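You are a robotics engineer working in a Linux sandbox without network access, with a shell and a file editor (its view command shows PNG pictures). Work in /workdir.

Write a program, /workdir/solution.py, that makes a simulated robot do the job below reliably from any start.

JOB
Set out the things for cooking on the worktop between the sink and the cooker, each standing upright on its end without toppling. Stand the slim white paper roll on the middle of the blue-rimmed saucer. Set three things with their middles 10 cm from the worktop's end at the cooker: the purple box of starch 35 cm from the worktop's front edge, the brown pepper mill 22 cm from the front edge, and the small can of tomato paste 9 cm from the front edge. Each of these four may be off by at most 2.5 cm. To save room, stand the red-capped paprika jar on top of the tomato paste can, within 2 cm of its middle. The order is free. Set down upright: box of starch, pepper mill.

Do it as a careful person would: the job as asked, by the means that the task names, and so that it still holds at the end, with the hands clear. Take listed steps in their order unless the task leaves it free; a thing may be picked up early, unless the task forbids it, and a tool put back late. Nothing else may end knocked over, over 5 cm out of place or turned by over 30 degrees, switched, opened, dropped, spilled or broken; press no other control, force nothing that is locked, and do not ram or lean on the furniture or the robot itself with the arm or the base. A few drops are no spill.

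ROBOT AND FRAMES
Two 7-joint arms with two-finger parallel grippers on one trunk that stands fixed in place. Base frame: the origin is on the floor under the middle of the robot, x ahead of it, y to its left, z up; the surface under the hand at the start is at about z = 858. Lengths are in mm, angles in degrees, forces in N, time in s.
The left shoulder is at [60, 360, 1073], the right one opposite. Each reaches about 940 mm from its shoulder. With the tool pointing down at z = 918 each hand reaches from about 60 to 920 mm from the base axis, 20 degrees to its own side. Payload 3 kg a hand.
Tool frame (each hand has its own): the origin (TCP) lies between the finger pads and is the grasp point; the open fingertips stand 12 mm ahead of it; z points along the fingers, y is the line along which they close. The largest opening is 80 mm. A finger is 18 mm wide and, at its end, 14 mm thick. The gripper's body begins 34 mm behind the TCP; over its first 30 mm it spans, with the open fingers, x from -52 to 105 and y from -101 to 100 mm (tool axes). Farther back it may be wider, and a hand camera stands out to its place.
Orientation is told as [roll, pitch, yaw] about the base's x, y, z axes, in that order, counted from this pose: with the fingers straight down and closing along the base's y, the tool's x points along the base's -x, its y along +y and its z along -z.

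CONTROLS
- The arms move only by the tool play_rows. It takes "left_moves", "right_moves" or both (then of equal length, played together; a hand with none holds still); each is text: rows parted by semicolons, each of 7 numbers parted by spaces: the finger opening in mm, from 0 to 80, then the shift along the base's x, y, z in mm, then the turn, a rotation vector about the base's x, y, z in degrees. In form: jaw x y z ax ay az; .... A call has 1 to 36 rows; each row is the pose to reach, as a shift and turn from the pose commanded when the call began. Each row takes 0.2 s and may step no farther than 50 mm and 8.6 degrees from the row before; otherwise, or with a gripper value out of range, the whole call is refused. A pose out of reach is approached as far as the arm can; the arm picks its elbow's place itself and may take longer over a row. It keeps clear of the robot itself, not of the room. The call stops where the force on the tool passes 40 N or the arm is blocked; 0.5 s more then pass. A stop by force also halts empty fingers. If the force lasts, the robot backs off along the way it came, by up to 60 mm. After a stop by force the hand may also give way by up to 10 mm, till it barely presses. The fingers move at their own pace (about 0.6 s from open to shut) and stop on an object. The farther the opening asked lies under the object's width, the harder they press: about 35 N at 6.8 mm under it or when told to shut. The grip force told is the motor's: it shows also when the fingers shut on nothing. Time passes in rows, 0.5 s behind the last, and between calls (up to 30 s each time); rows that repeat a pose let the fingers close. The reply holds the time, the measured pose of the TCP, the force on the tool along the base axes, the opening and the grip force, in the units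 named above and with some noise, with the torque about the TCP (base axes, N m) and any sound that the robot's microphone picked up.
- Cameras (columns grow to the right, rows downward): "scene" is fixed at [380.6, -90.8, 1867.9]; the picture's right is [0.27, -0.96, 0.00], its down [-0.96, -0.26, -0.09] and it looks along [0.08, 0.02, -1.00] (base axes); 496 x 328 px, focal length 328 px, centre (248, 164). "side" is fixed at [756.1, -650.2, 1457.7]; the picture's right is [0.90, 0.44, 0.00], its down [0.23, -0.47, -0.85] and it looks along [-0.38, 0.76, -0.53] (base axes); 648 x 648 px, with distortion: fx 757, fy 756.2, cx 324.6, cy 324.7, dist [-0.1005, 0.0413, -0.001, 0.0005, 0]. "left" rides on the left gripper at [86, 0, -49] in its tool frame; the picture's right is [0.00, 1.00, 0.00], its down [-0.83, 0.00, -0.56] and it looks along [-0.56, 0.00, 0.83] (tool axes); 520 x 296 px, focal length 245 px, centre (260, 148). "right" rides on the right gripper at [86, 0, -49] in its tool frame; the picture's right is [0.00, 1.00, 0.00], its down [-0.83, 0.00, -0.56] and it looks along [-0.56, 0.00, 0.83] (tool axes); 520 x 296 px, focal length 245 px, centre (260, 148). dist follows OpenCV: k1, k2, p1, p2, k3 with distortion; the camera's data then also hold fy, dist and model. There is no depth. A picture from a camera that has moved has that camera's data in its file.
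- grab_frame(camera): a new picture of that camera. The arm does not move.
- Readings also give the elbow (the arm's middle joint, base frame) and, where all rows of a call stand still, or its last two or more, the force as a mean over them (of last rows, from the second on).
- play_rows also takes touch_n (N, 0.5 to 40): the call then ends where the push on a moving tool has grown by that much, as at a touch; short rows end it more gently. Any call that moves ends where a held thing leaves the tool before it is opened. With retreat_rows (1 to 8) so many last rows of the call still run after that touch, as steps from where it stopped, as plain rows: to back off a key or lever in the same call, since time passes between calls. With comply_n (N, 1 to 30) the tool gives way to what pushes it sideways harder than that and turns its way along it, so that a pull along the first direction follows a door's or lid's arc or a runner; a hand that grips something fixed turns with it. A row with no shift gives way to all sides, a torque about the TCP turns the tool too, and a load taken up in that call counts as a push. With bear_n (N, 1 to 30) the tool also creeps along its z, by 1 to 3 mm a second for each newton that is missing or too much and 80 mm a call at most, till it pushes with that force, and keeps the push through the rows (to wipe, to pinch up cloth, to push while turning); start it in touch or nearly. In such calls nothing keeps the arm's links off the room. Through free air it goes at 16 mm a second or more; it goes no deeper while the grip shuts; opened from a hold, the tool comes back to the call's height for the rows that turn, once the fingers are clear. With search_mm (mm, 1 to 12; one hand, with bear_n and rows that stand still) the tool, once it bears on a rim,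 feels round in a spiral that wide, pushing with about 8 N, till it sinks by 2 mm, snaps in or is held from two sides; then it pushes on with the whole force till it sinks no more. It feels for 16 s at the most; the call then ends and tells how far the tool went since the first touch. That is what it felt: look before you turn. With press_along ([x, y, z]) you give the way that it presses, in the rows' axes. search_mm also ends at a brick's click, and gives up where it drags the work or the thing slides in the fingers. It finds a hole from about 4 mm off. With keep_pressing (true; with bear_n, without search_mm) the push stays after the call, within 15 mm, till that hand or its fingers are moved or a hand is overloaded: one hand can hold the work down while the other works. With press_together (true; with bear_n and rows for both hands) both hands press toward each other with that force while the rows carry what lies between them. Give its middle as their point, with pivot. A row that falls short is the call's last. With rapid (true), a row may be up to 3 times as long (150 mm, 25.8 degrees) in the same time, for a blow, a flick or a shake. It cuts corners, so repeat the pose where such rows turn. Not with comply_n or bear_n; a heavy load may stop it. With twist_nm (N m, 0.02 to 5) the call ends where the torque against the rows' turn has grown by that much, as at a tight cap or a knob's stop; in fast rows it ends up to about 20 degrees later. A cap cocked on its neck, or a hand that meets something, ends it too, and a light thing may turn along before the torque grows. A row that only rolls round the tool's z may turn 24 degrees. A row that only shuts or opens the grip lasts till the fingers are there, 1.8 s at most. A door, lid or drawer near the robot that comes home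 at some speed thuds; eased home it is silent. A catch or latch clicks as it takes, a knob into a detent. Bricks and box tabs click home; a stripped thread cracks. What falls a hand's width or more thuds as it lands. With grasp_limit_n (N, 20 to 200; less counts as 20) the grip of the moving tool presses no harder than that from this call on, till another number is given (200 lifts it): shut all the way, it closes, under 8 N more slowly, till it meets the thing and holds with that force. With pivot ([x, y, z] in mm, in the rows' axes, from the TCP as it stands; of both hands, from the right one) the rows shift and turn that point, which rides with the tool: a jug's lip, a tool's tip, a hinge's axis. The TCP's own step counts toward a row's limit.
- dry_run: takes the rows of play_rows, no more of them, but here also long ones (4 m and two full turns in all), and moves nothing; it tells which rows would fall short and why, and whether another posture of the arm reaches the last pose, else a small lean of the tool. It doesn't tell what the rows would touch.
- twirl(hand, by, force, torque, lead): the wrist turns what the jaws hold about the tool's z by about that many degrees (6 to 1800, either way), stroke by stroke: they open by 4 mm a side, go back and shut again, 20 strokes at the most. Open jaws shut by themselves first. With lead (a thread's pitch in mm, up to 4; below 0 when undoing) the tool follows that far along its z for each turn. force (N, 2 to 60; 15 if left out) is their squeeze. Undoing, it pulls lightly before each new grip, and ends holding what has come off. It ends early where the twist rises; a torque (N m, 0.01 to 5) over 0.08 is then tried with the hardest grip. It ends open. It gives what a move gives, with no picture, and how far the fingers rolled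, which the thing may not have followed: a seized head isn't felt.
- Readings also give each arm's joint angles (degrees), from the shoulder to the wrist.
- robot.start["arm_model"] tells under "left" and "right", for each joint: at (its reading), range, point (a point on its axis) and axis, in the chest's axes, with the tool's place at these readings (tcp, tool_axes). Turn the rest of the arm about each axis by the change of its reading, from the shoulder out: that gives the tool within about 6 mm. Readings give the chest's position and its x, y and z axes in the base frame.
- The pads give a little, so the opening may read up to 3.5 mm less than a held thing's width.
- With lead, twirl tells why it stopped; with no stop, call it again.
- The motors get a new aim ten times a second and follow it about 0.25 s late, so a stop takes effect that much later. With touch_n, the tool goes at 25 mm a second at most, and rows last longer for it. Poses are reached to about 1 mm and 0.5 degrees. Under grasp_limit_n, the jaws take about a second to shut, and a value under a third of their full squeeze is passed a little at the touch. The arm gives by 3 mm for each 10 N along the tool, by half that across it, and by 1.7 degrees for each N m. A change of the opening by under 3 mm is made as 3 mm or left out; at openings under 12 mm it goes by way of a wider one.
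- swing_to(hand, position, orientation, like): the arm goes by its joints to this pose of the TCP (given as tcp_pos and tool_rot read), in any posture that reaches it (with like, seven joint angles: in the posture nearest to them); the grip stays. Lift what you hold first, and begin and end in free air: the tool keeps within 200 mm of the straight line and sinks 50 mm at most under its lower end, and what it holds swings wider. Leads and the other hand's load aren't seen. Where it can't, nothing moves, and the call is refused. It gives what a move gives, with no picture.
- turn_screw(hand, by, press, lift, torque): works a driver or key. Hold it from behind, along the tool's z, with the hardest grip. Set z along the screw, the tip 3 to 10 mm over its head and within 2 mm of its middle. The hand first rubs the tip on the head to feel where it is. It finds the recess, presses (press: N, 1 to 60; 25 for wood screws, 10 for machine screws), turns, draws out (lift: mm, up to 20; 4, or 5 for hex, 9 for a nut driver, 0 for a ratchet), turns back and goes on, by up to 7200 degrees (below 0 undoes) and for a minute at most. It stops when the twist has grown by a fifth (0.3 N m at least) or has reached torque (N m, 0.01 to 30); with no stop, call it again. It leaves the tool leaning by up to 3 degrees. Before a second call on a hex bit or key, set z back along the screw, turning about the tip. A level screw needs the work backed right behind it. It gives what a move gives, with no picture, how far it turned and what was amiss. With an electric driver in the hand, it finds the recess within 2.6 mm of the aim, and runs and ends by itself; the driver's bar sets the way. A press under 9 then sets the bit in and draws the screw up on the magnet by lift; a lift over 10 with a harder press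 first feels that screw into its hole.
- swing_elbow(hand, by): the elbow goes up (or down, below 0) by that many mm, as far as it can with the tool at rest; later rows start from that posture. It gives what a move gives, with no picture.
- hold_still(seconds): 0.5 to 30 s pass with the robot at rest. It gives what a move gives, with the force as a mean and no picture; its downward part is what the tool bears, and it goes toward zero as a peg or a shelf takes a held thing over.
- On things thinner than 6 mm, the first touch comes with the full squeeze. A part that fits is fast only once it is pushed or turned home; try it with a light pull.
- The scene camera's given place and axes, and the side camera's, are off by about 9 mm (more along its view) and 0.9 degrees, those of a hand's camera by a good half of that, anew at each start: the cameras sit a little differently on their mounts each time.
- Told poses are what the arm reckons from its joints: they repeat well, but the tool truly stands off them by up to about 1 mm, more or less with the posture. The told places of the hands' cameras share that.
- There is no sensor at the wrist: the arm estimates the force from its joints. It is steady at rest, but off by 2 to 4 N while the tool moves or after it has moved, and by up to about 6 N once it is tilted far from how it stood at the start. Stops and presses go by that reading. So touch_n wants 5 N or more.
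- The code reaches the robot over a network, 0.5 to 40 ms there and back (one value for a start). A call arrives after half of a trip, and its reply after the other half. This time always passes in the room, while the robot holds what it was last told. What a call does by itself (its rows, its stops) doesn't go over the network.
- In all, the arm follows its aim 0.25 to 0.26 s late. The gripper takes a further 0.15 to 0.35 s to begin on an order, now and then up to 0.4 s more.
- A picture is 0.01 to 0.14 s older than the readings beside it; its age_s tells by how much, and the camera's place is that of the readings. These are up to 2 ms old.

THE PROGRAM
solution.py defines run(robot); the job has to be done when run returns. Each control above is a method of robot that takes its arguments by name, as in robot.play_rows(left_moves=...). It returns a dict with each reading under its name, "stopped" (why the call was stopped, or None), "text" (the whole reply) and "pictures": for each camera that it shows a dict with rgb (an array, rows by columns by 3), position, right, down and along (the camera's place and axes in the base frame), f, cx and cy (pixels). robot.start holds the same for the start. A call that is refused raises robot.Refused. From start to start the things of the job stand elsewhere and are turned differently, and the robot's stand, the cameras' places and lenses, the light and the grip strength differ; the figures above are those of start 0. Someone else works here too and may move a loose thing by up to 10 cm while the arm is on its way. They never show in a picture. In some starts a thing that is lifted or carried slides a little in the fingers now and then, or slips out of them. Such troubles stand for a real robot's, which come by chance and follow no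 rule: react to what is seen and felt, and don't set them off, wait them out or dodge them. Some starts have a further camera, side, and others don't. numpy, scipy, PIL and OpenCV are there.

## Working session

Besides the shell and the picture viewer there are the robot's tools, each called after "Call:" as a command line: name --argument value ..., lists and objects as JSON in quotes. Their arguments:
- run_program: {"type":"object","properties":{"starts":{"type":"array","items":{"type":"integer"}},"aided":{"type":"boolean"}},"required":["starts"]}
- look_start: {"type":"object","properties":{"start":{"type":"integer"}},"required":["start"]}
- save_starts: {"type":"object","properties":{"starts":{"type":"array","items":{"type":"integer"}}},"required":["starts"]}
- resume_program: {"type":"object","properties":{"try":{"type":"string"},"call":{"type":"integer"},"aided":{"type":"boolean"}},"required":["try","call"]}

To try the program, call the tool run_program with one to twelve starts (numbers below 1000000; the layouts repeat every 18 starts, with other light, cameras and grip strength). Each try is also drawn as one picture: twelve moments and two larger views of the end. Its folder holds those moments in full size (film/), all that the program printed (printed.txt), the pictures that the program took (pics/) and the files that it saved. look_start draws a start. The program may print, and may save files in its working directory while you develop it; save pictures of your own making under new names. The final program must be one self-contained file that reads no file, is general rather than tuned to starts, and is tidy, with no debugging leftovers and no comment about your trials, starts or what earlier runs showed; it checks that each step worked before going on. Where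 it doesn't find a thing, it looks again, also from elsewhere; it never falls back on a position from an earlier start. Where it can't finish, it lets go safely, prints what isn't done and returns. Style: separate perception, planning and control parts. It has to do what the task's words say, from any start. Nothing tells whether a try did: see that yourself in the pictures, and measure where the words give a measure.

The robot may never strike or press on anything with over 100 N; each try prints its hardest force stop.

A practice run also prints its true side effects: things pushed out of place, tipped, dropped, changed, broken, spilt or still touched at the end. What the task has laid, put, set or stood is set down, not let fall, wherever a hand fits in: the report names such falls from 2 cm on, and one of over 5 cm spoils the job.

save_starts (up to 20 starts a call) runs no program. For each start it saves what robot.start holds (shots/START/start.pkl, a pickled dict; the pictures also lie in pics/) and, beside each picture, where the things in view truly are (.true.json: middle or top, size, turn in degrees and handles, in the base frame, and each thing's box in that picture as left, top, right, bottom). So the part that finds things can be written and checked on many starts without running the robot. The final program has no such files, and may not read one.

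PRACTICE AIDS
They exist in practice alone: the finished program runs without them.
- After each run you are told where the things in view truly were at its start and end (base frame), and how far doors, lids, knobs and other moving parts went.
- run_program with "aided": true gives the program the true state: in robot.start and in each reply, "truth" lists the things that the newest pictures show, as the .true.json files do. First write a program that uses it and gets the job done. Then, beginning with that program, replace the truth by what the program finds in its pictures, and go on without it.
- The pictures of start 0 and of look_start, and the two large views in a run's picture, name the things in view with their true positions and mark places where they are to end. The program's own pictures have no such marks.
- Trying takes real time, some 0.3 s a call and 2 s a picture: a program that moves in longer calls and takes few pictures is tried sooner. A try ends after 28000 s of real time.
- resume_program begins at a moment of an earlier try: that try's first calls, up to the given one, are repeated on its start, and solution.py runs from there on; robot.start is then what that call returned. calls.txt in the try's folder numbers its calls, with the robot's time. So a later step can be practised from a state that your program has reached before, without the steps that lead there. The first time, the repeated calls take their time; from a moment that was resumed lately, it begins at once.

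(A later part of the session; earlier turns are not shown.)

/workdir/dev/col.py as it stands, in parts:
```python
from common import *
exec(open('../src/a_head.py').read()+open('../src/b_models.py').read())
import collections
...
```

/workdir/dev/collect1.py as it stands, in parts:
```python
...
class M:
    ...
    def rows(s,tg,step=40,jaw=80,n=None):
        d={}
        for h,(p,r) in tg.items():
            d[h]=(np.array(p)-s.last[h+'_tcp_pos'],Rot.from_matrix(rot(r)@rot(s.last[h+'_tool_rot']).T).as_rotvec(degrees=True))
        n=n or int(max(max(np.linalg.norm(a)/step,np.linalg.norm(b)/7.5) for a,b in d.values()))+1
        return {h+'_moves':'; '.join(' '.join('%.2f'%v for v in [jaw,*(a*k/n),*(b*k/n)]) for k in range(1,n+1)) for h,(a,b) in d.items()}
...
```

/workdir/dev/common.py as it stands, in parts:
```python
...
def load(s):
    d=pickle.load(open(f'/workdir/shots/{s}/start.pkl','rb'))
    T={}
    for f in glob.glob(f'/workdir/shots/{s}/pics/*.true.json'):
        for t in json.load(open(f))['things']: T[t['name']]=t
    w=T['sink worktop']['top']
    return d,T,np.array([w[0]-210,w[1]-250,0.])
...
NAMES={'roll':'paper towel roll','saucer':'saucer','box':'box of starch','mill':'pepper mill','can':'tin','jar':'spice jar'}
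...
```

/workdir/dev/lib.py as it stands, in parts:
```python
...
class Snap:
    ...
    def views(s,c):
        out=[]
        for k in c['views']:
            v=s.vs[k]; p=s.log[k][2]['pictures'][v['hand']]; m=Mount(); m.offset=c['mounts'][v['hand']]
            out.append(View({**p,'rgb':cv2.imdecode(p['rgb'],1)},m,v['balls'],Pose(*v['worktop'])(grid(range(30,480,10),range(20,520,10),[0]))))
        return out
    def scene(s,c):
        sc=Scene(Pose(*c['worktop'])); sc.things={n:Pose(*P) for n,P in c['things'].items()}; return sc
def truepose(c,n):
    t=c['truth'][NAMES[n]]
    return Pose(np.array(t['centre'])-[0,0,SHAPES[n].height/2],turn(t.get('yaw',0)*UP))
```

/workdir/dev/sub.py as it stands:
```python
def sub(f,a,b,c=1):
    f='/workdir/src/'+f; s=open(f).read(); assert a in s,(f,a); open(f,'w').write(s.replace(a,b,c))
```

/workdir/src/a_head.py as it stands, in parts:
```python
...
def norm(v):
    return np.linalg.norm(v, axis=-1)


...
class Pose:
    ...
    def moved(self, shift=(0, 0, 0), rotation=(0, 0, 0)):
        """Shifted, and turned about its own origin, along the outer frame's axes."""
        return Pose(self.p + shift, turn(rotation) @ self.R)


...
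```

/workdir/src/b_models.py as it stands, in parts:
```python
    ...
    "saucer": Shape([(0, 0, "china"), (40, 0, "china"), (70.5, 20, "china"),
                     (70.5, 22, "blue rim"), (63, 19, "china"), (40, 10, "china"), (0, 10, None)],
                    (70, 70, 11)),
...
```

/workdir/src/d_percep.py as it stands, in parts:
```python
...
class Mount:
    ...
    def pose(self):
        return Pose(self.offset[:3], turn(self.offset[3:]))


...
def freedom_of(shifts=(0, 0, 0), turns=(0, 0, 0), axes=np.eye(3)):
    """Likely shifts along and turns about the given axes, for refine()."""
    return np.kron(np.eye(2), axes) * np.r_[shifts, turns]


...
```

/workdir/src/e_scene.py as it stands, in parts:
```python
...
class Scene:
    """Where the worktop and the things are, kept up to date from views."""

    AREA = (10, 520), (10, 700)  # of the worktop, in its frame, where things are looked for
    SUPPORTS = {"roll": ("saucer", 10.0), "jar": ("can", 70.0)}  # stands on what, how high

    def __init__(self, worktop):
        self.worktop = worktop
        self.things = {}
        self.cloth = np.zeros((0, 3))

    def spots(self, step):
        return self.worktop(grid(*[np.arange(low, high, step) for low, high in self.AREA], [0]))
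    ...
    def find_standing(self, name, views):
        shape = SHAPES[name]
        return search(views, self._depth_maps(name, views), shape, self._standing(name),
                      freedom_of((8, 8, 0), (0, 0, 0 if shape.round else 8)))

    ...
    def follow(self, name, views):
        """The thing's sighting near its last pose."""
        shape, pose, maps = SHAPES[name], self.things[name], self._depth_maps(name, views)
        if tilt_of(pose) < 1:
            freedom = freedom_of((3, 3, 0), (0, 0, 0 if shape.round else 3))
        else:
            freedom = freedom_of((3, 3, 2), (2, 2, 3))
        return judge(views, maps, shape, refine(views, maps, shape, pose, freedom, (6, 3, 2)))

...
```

View /workdir/dev/m1.png

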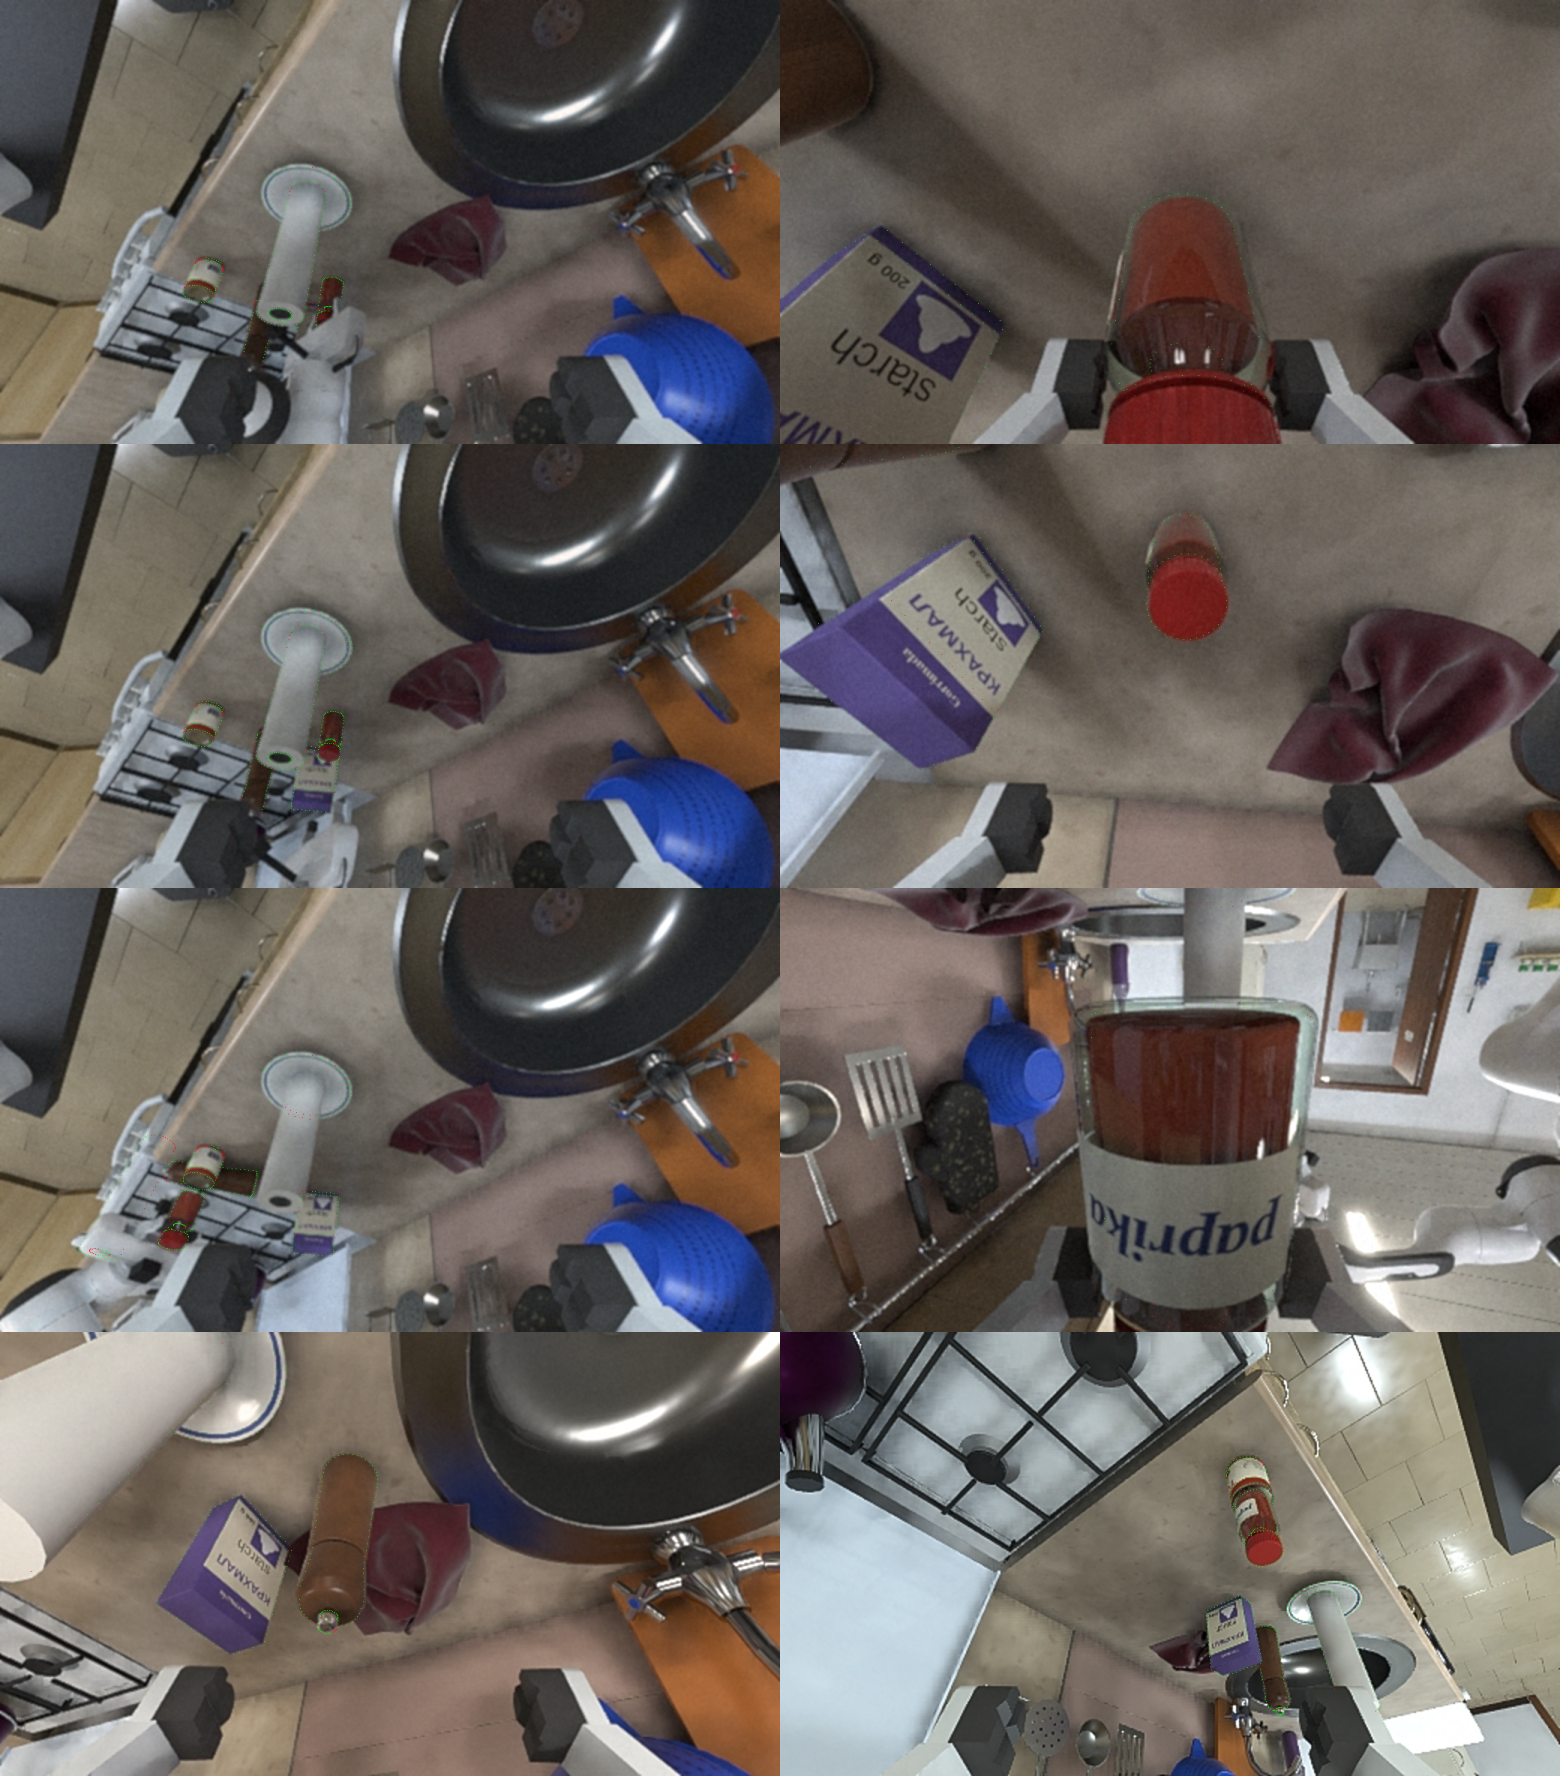

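```bash
cd /workdir/dev; export OMP_NUM_THREADS=1; python - <<'EOF'
from sub import sub
sub('e_scene.py','("saucer", 10.0)','("saucer", 8.0)')
sub('b_models.py','(40, 10, "china"), (0, 10, None)','(40, 8, "china"), (0, 8, None)')
sub('e_scene.py','freedom_of((3, 3, 0), (0, 0, 0 if shape.round else 3))','freedom_of((0.6, 0.6, 0), (0, 0, 0 if shape.round else 1))')
sub('e_scene.py','freedom_of((3, 3, 2), (2, 2, 3))','freedom_of((0.6, 0.6, 0.3), (0.3, 0.3, 0.6))')
EOF
cat > t10.py <<'EOF'
from lib import *
import sys
rng=np.random.default_rng(1);rows=[]
for run in sys.argv[2:]:
    S=Snap('../runs/'+run)
    for c in [c for c in S.calls if c['kind']=='update' and len(c['views'])==2][:60]:
        if rng.random()<0.25: continue
        vs=S.views(c);sc=S.scene(c)
        ok=[n for n in c['names'] if n in sc.things and c['truth'][NAMES[n]].get('tilt',0)<2]
        for n in ok:
            P=truepose(c,n); P.p[2]+=sc.worktop.p[2]-867.5-(0.5 if n=='saucer' else 0); sc.things[n]=P
        for n in ok:
            P=sc.things[n]; o=sc.follow(n,vs); b=sc.find_standing(n,vs); fs=[]
            for d in (12,25,50,90):
                a=rng.random()*6.28; sc.things[n]=P.moved([d*np.cos(a),d*np.sin(a),0]); f=sc.follow(n,vs); fs+=[f.quality,f.shown]
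            sc.things[n]=P
            rows.append((run,c['k'],n,o.quality,o.shown,norm(o.pose.p-P.p),b.quality,b.shown,norm(b.pose.p-P.p),*fs))
pickle.dump(rows,open(sys.argv[1],'wb'))
EOF
time (python t10.py s1.pkl 004_start0 005_start1 005_start2 & python t10.py s2.pkl 005_start3 005_start5 005_start6 005_start7; wait)
cat > t11.py <<'EOF'
import pickle,numpy as np
np.set_printoptions(precision=2,suppress=True,linewidth=200)
R=pickle.load(open('s1.pkl','rb'))+pickle.load(open('s2.pkl','rb'))
for n in ('saucer','box','jar','can','mill','roll'):
    rr=[r for r in R if r[2]==n];A=np.array([r[3:] for r in rr]);v=A[:,1]>.3
    print(n,len(A),'visible',v.sum(),'true q pct0/2/10/50',np.percentile(A[v,0],[0,2,10,50]),'err50/95/100',np.percentile(A[v,2],[50,95,100]))
    for j,d in enumerate((12,25,50,90)):
        w=A[:,7+2*j]>.3; print('   off',d,'q 50/90/98/100',np.percentile(A[w,6+2*j],[50,90,98,100]))
    bad=A[:,5]>10
    print('   search wrong',bad.sum(),'of them sure:',[(r[0][-2:],r[1],*np.round([r[3],r[4],r[6],r[7],r[8]],2).tolist()) for r,b in zip(rr,bad) if b and r[6]>.55 and r[7]>.3][:14])
EOF
python t11.py
```

```text
saucer 299 visible 297 true q pct0/2/10/50 [0.65 0.7  0.75 0.8 ] err50/95/100 [0.59 1.06 1.87]
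   off 12 q 50/90/98/100 [0.53 0.58 0.6  0.63]
   off 25 q 50/90/98/100 [0.36 0.41 0.49 0.58]
   off 50 q 50/90/98/100 [0.24 0.3  0.39 0.46]
   off 90 q 50/90/98/100 [0.14 0.22 0.34 0.37]
   search wrong 0 of them sure: []
box 275 visible 271 true q pct0/2/10/50 [0.67 0.7  0.77 0.84] err50/95/100 [0.36 1.03 1.67]
   off 12 q 50/90/98/100 [0.46 0.56 0.61 0.69]
   off 25 q 50/90/98/100 [0.26 0.41 0.48 0.6 ]
   off 50 q 50/90/98/100 [0.14 0.26 0.37 0.41]
   off 90 q 50/90/98/100 [0.05 0.11 0.16 0.21]
   search wrong 5 of them sure: [('t7', 97, 0.81, 0.84, 0.73, 0.88, 39.6)]
jar 288 visible 277 true q pct0/2/10/50 [0.49 0.65 0.72 0.81] err50/95/100 [0.32 1.35 2.66]
   off 12 q 50/90/98/100 [0.43 0.52 0.61 0.67]
   off 25 q 50/90/98/100 [0.27 0.4  0.48 0.56]
   off 50 q 50/90/98/100 [0.12 0.24 0.33 0.56]
   off 90 q 50/90/98/100 [0.09 0.17 0.22 0.32]
   search wrong 12 of them sure: []
can 283 visible 280 true q pct0/2/10/50 [0.47 0.6  0.66 0.71] err50/95/100 [0.22 0.96 1.98]
   off 12 q 50/90/98/100 [0.37 0.49 0.52 0.6 ]
   off 25 q 50/90/98/100 [0.17 0.29 0.34 0.37]
   off 50 q 50/90/98/100 [0.05 0.09 0.11 0.15]
   off 90 q 50/90/98/100 [0.02 0.12 0.26 0.66]
   search wrong 10 of them sure: []
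mill 274 visible 266 true q pct0/2/10/50 [0.47 0.71 0.77 0.83] err50/95/100 [0.3  0.96 2.19]
   off 12 q 50/90/98/100 [0.44 0.63 0.73 0.83]
   off 25 q 50/90/98/100 [0.23 0.41 0.6  0.76]
   off 50 q 50/90/98/100 [0.1  0.26 0.46 0.79]
   off 90 q 50/90/98/100 [0.02 0.15 0.29 0.36]
   search wrong 13 of them sure: [('t0', 46, 0.71, 0.48, 0.68, 0.56, 13.98), ('t2', 202, 0.47, 0.35, 0.55, 0.33, 100.43), ('t2', 228, 0.68, 0.89, 0.68, 1.1, 104.26), ('t3', 238, 0.76, 0.88, 0.84, 0.79, 13.61), ('t6', 188, 0.87, 1.0, 0.89, 1.0, 11.95), ('t6', 191, 0.86, 1.0, 0.9, 1.0, 12.25), ('t6', 194, 0.86, 1.0, 0.89, 1.0, 12.09)]
roll 273 visible 271 true q pct0/2/10/50 [0.56 0.64 0.74 0.83] err50/95/100 [0.52 1.42 1.75]
   off 12 q 50/90/98/100 [0.44 0.64 0.72 0.81]
   off 25 q 50/90/98/100 [0.32 0.53 0.69 0.72]
   off 50 q 50/90/98/100 [0.23 0.36 0.51 0.62]
   off 90 q 50/90/98/100 [0.14 0.31 0.41 0.54]
   search wrong 28 of them sure: [('t2', 43, 0.85, 1.11, 0.69, 1.06, 83.19), ('t2', 53, 0.86, 1.0, 0.73, 1.0, 79.92), ('t2', 56, 0.86, 1.0, 0.75, 1.0, 81.82), ('t2', 64, 0.85, 1.0, 0.74, 1.0, 81.36), ('t2', 83, 0.72, 0.87, 0.67, 0.66, 63.86), ('t2', 92, 0.68, 0.65, 0.67, 0.52, 89.72), ('t2', 95, 0.81, 1.0, 0.8, 1.0, 22.68), ('t2', 98, 0.69, 1.0, 0.68, 1.0, 37.89), ('t3', 169, 0.72, 1.61, 0.74, 1.57, 17.98), ('t3', 184, 0.76, 1.0, 0.57, 1.0, 21.5), ('t3', 190, 0.72, 1.0, 0.55, 1.0, 29.2), ('t3', 193, 0.57, 1.0, 0.56, 1.0, 31.72), ('t3', 196, 0.69, 1.0, 0.56, 1.0, 21.23), ('t6', 134, 0.78, 1.01, 0.75, 1.04, 10.08)]
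real	5m3.922s
user	8m48.875s
sys	0m12.137s
```

```bash
cd /workdir; for d in runs/004* runs/005*; do echo $d $(stat -c %y $d/solution.py | cut -c12-19) $(ls -tr $d/pics | head -1 | xargs -I{} stat -c %y $d/pics/{} | cut -c12-19) $(stat -c %y $d/log.pkl | cut -c12-19); done; cd dev; python - <<'EOF'
import pickle
L=pickle.load(open('../runs/005_start2/log.pkl','rb'))
for k in (381,419,444):
    print(L[k][1]['right_moves'][:400]); print(L[k][2]['text'][:900]); print(L[k+1][2]['text'][:300]);print()
for k,(n,kw,r) in enumerate(L):
    for t in r.get('truth',[]):
        if t['name']=='spice jar' and 540<k<566: print(k,t['centre'],end=' ')
print([ (k,L[k][2]['right_tcp_pos']) for k in range(544,564) if L[k][0]=='play_rows'])
EOF
```

```text
runs/004_start0 13:56:11 00:00:00 14:09:19
runs/005_start1 14:18:44 00:00:00 14:34:46
runs/005_start2 14:19:16 00:00:00 14:47:54
runs/005_start3 14:18:43 00:00:00 14:30:51
runs/005_start5 14:19:15 00:00:00 14:31:00
runs/005_start6 14:18:43 00:00:00 14:30:32
runs/005_start7 14:18:44 00:00:00 14:30:29
0.00 2.17 4.46 -3.88 -0.20 -0.04 -0.00; 0.00 6.52 13.39 -11.63 -0.20 -0.02 -0.00; 0.00 13.05 26.78 -23.25 -0.21 0.01 -0.00; 0.00 19.57 40.17 -34.88 -0.22 0.04 -0.00; 0.00 26.09 53.56 -46.51 -0.22 0.07 -0.00; 0.00 32.62 66.94 -58.13 -0.23 0.10 -0.00; 0.00 36.97 75.87 -65.89 -0.24 0.12 -0.00; 0.00 39.14 80.33 -69.76 -0.24 0.13 -0.00; 0.00 39.14 80.33 -69.76 -0.24 0.13 -0.00
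clock: 473.4
left_tcp_pos: [432.0, 448.5, 1288.7]
left_tool_rot: [-0.1, -12.3, -49.3]
left_ft_force: [0.9, -2.7, 0.3]
left_moment: [0.05, -0.02, -0.07]
left_opening: 79.8
left_grip_force: 0.1
left_joint angles: [30.4, -42.1, -31.6, 120.1, -11.8, 88.5, -45.7]
left_elbow: [-55.9, 478.1, 1355.0]
right_tcp_pos: [545.2, -60.0, 975.6]
right_tool_rot: [-0.4, -0.1, 14.9]
right_ft_force: [0.2, -0.7, -0.3]
right_moment: [0.12, -0.09, 0.05]
right_opening: 27.7
right_grip_force: 0.0
right_joint angles: [30.0, 10.2, 1.9, 120.3, -1.0, 49.6, 17.6]
right_elbow: [177.9, -289.0, 1369.1]
right joints allow a turn about the tool's z of: [100.0, -230.0]
chest position: [-0.0, -0.1, 1072.9]
chest axes: [[1.0, 0.0001, 0.0002], [-0.0001, 1.0, 0.0001], [-0.0002, -0.0001, 1.0]]
stopped in row 7 (right hand): the held thing left the tool; the commanded pose is now the measured one
clock: 474.7
left_tcp_pos: [432.3, 448.3, 1288.6]
left_tool_rot: [-0.1, -12.3, -49.3]
left_ft_force: [0.8, -2.5, 0.3]
left_mean force: [0.82, -2.54, 0.34]
left_moment: [0.0, -0.1, -0.09]
left_opening: 79.8
left_grip_force: 0.0
left_joint angles: [30.4, -42.1, -31.6, 120.1, -11.8, 88.5, -45.7]
left_e

0.00 -1.07 -0.66 0.24 0.15 -0.17 -0.00; 0.00 -1.07 -0.66 0.24 0.15 -0.17 -0.00
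clock: 514.0
left_tcp_pos: [432.3, 448.4, 1288.5]
left_tool_rot: [-0.1, -12.3, -49.3]
left_ft_force: [-0.7, -1.4, 0.3]
left_moment: [-0.15, -0.23, -0.08]
left_opening: 79.8
left_grip_force: 0.0
left_joint angles: [30.3, -42.1, -31.6, 120.1, -11.8, 88.5, -45.7]
left_elbow: [-55.9, 478.1, 1355.0]
right_tcp_pos: [480.0, -168.9, 1032.6]
right_tool_rot: [0.3, -0.5, 15.0]
right_ft_force: [0.7, -0.7, -1.2]
right_moment: [0.23, 0.09, 0.0]
right_opening: 41.0
right_grip_force: 0.6
right_joint angles: [21.3, -12.3, 3.0, 138.6, 1.1, 53.2, 8.6]
right_elbow: [70.0, -350.9, 1399.2]
right joints allow a turn about the tool's z of: [110.0, -220.0]
chest position: [0.2, -0.1, 1072.9]
chest axes: [[1.0, 0.0, 0.0], [0.0, 1.0, 0.0], [0.0, 0.0, 1.0]]
stopped in row 2 (right hand): the held thing left the tool; the commanded pose is now the measured one
clock: 515.3
left_tcp_pos: [432.3, 448.4, 1288.5]
left_tool_rot: [-0.1, -12.3, -49.3]
left_ft_force: [-0.7, -1.4, 0.3]
left_mean force: [-0.73, -1.4, 0.31]
left_moment: [-0.14, -0.24, -0.08]
left_opening: 79.8
left_grip_force: 0.0
left_joint angles: [30.3, -42.1, -31.6, 120.1, -11.8, 88.5, -45.7]
le

0.00 3.23 4.18 0.00 0.19 0.06 -0.00; 0.00 9.69 12.53 0.01 0.19 0.07 -0.01; 0.00 19.37 25.06 0.03 0.18 0.09 -0.02; 0.00 25.83 33.41 0.03 0.18 0.10 -0.02; 0.00 29.06 37.58 0.04 0.18 0.11 -0.03; 0.00 29.06 37.58 0.04 0.18 0.11 -0.03
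clock: 541.0
left_tcp_pos: [432.4, 448.5, 1288.5]
left_tool_rot: [-0.1, -12.3, -49.3]
left_ft_force: [-0.2, -1.5, 0.3]
left_moment: [-0.04, -0.33, -0.13]
left_opening: 79.8
left_grip_force: 0.0
left_joint angles: [30.3, -42.1, -31.6, 120.1, -11.8, 88.5, -45.7]
left_elbow: [-55.9, 478.1, 1355.0]
right_tcp_pos: [510.4, -130.0, 1033.5]
right_tool_rot: [0.2, -0.2, 15.1]
right_ft_force: [-0.1, -0.5, -0.2]
right_moment: [0.08, -0.22, -0.02]
right_opening: 37.2
right_grip_force: 0.0
right_joint angles: [20.2, -4.9, 6.8, 130.2, 0.9, 54.4, 11.3]
right_elbow: [107.9, -332.1, 1395.0]
right joints allow a turn about the tool's z of: [100.0, -220.0]
chest position: [0.3, 0.0, 1072.9]
chest axes: [[1.0, 0.0, -0.0001], [0.0, 1.0, -0.0001], [0.0001, 0.0001, 1.0]]
stopped in row 6 (right hand): the held thing left the tool; the commanded pose is now the measured one
clock: 542.4
left_tcp_pos: [432.3, 448.4, 1288.6]
left_tool_rot: [-0.1, -12.3, -49.3]
left_ft_force: [-0.3, -1.5, 0.4]
left_mean force: [-0.29, -1.5, 0.32]
left_moment: [-0.03, -0.38, -0.13]
left_opening: 79.8
left_grip_force: 0.0
left_joint angles: [30.3, -42.0, -31.6, 120.1, -11.8, 88.5, -45.7]
le

541 [560.0, -40.0, 915.0] 542 [560.0, -40.0, 915.0] 543 [560.0, -40.0, 915.0] 544 [560.0, -40.0, 915.0] 545 [560.0, -40.0, 915.0] 546 [560.0, -40.0, 915.0] 547 [560.0, -40.0, 915.0] 548 [560.0, -40.0, 915.0] 549 [560.0, -40.0, 915.0] 550 [560.0, -40.0, 915.0] 551 [560.0, -40.0, 915.0] 552 [560.0, -40.0, 915.0] 553 [560.0, -40.0, 915.0] 554 [560.0, -40.0, 915.0] 555 [516.0, -10.0, 916.0] 556 [516.0, -10.0, 916.0] 557 [514.0, -9.0, 916.0] 558 [515.0, -9.0, 915.0] 559 [515.0, -9.0, 915.0] 560 [515.0, -9.0, 915.0] 561 [515.0, -9.0, 915.0] 562 [515.0, -9.0, 915.0] 563 [515.0, -9.0, 915.0] 564 [515.0, -9.0, 915.0] 565 [515.0, -9.0, 915.0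] [(546, [478.2, -277.8, 1218.7]), (549, [514.2, -163.7, 1149.1]), (552, [549.1, -50.4, 1078.4]), (555, [558.7, -41.6, 995.7]), (558, [558.8, -41.6, 995.9]), (561, [550.0, -149.4, 1138.9]), (562, [443.7, -392.0, 1288.6])]
```

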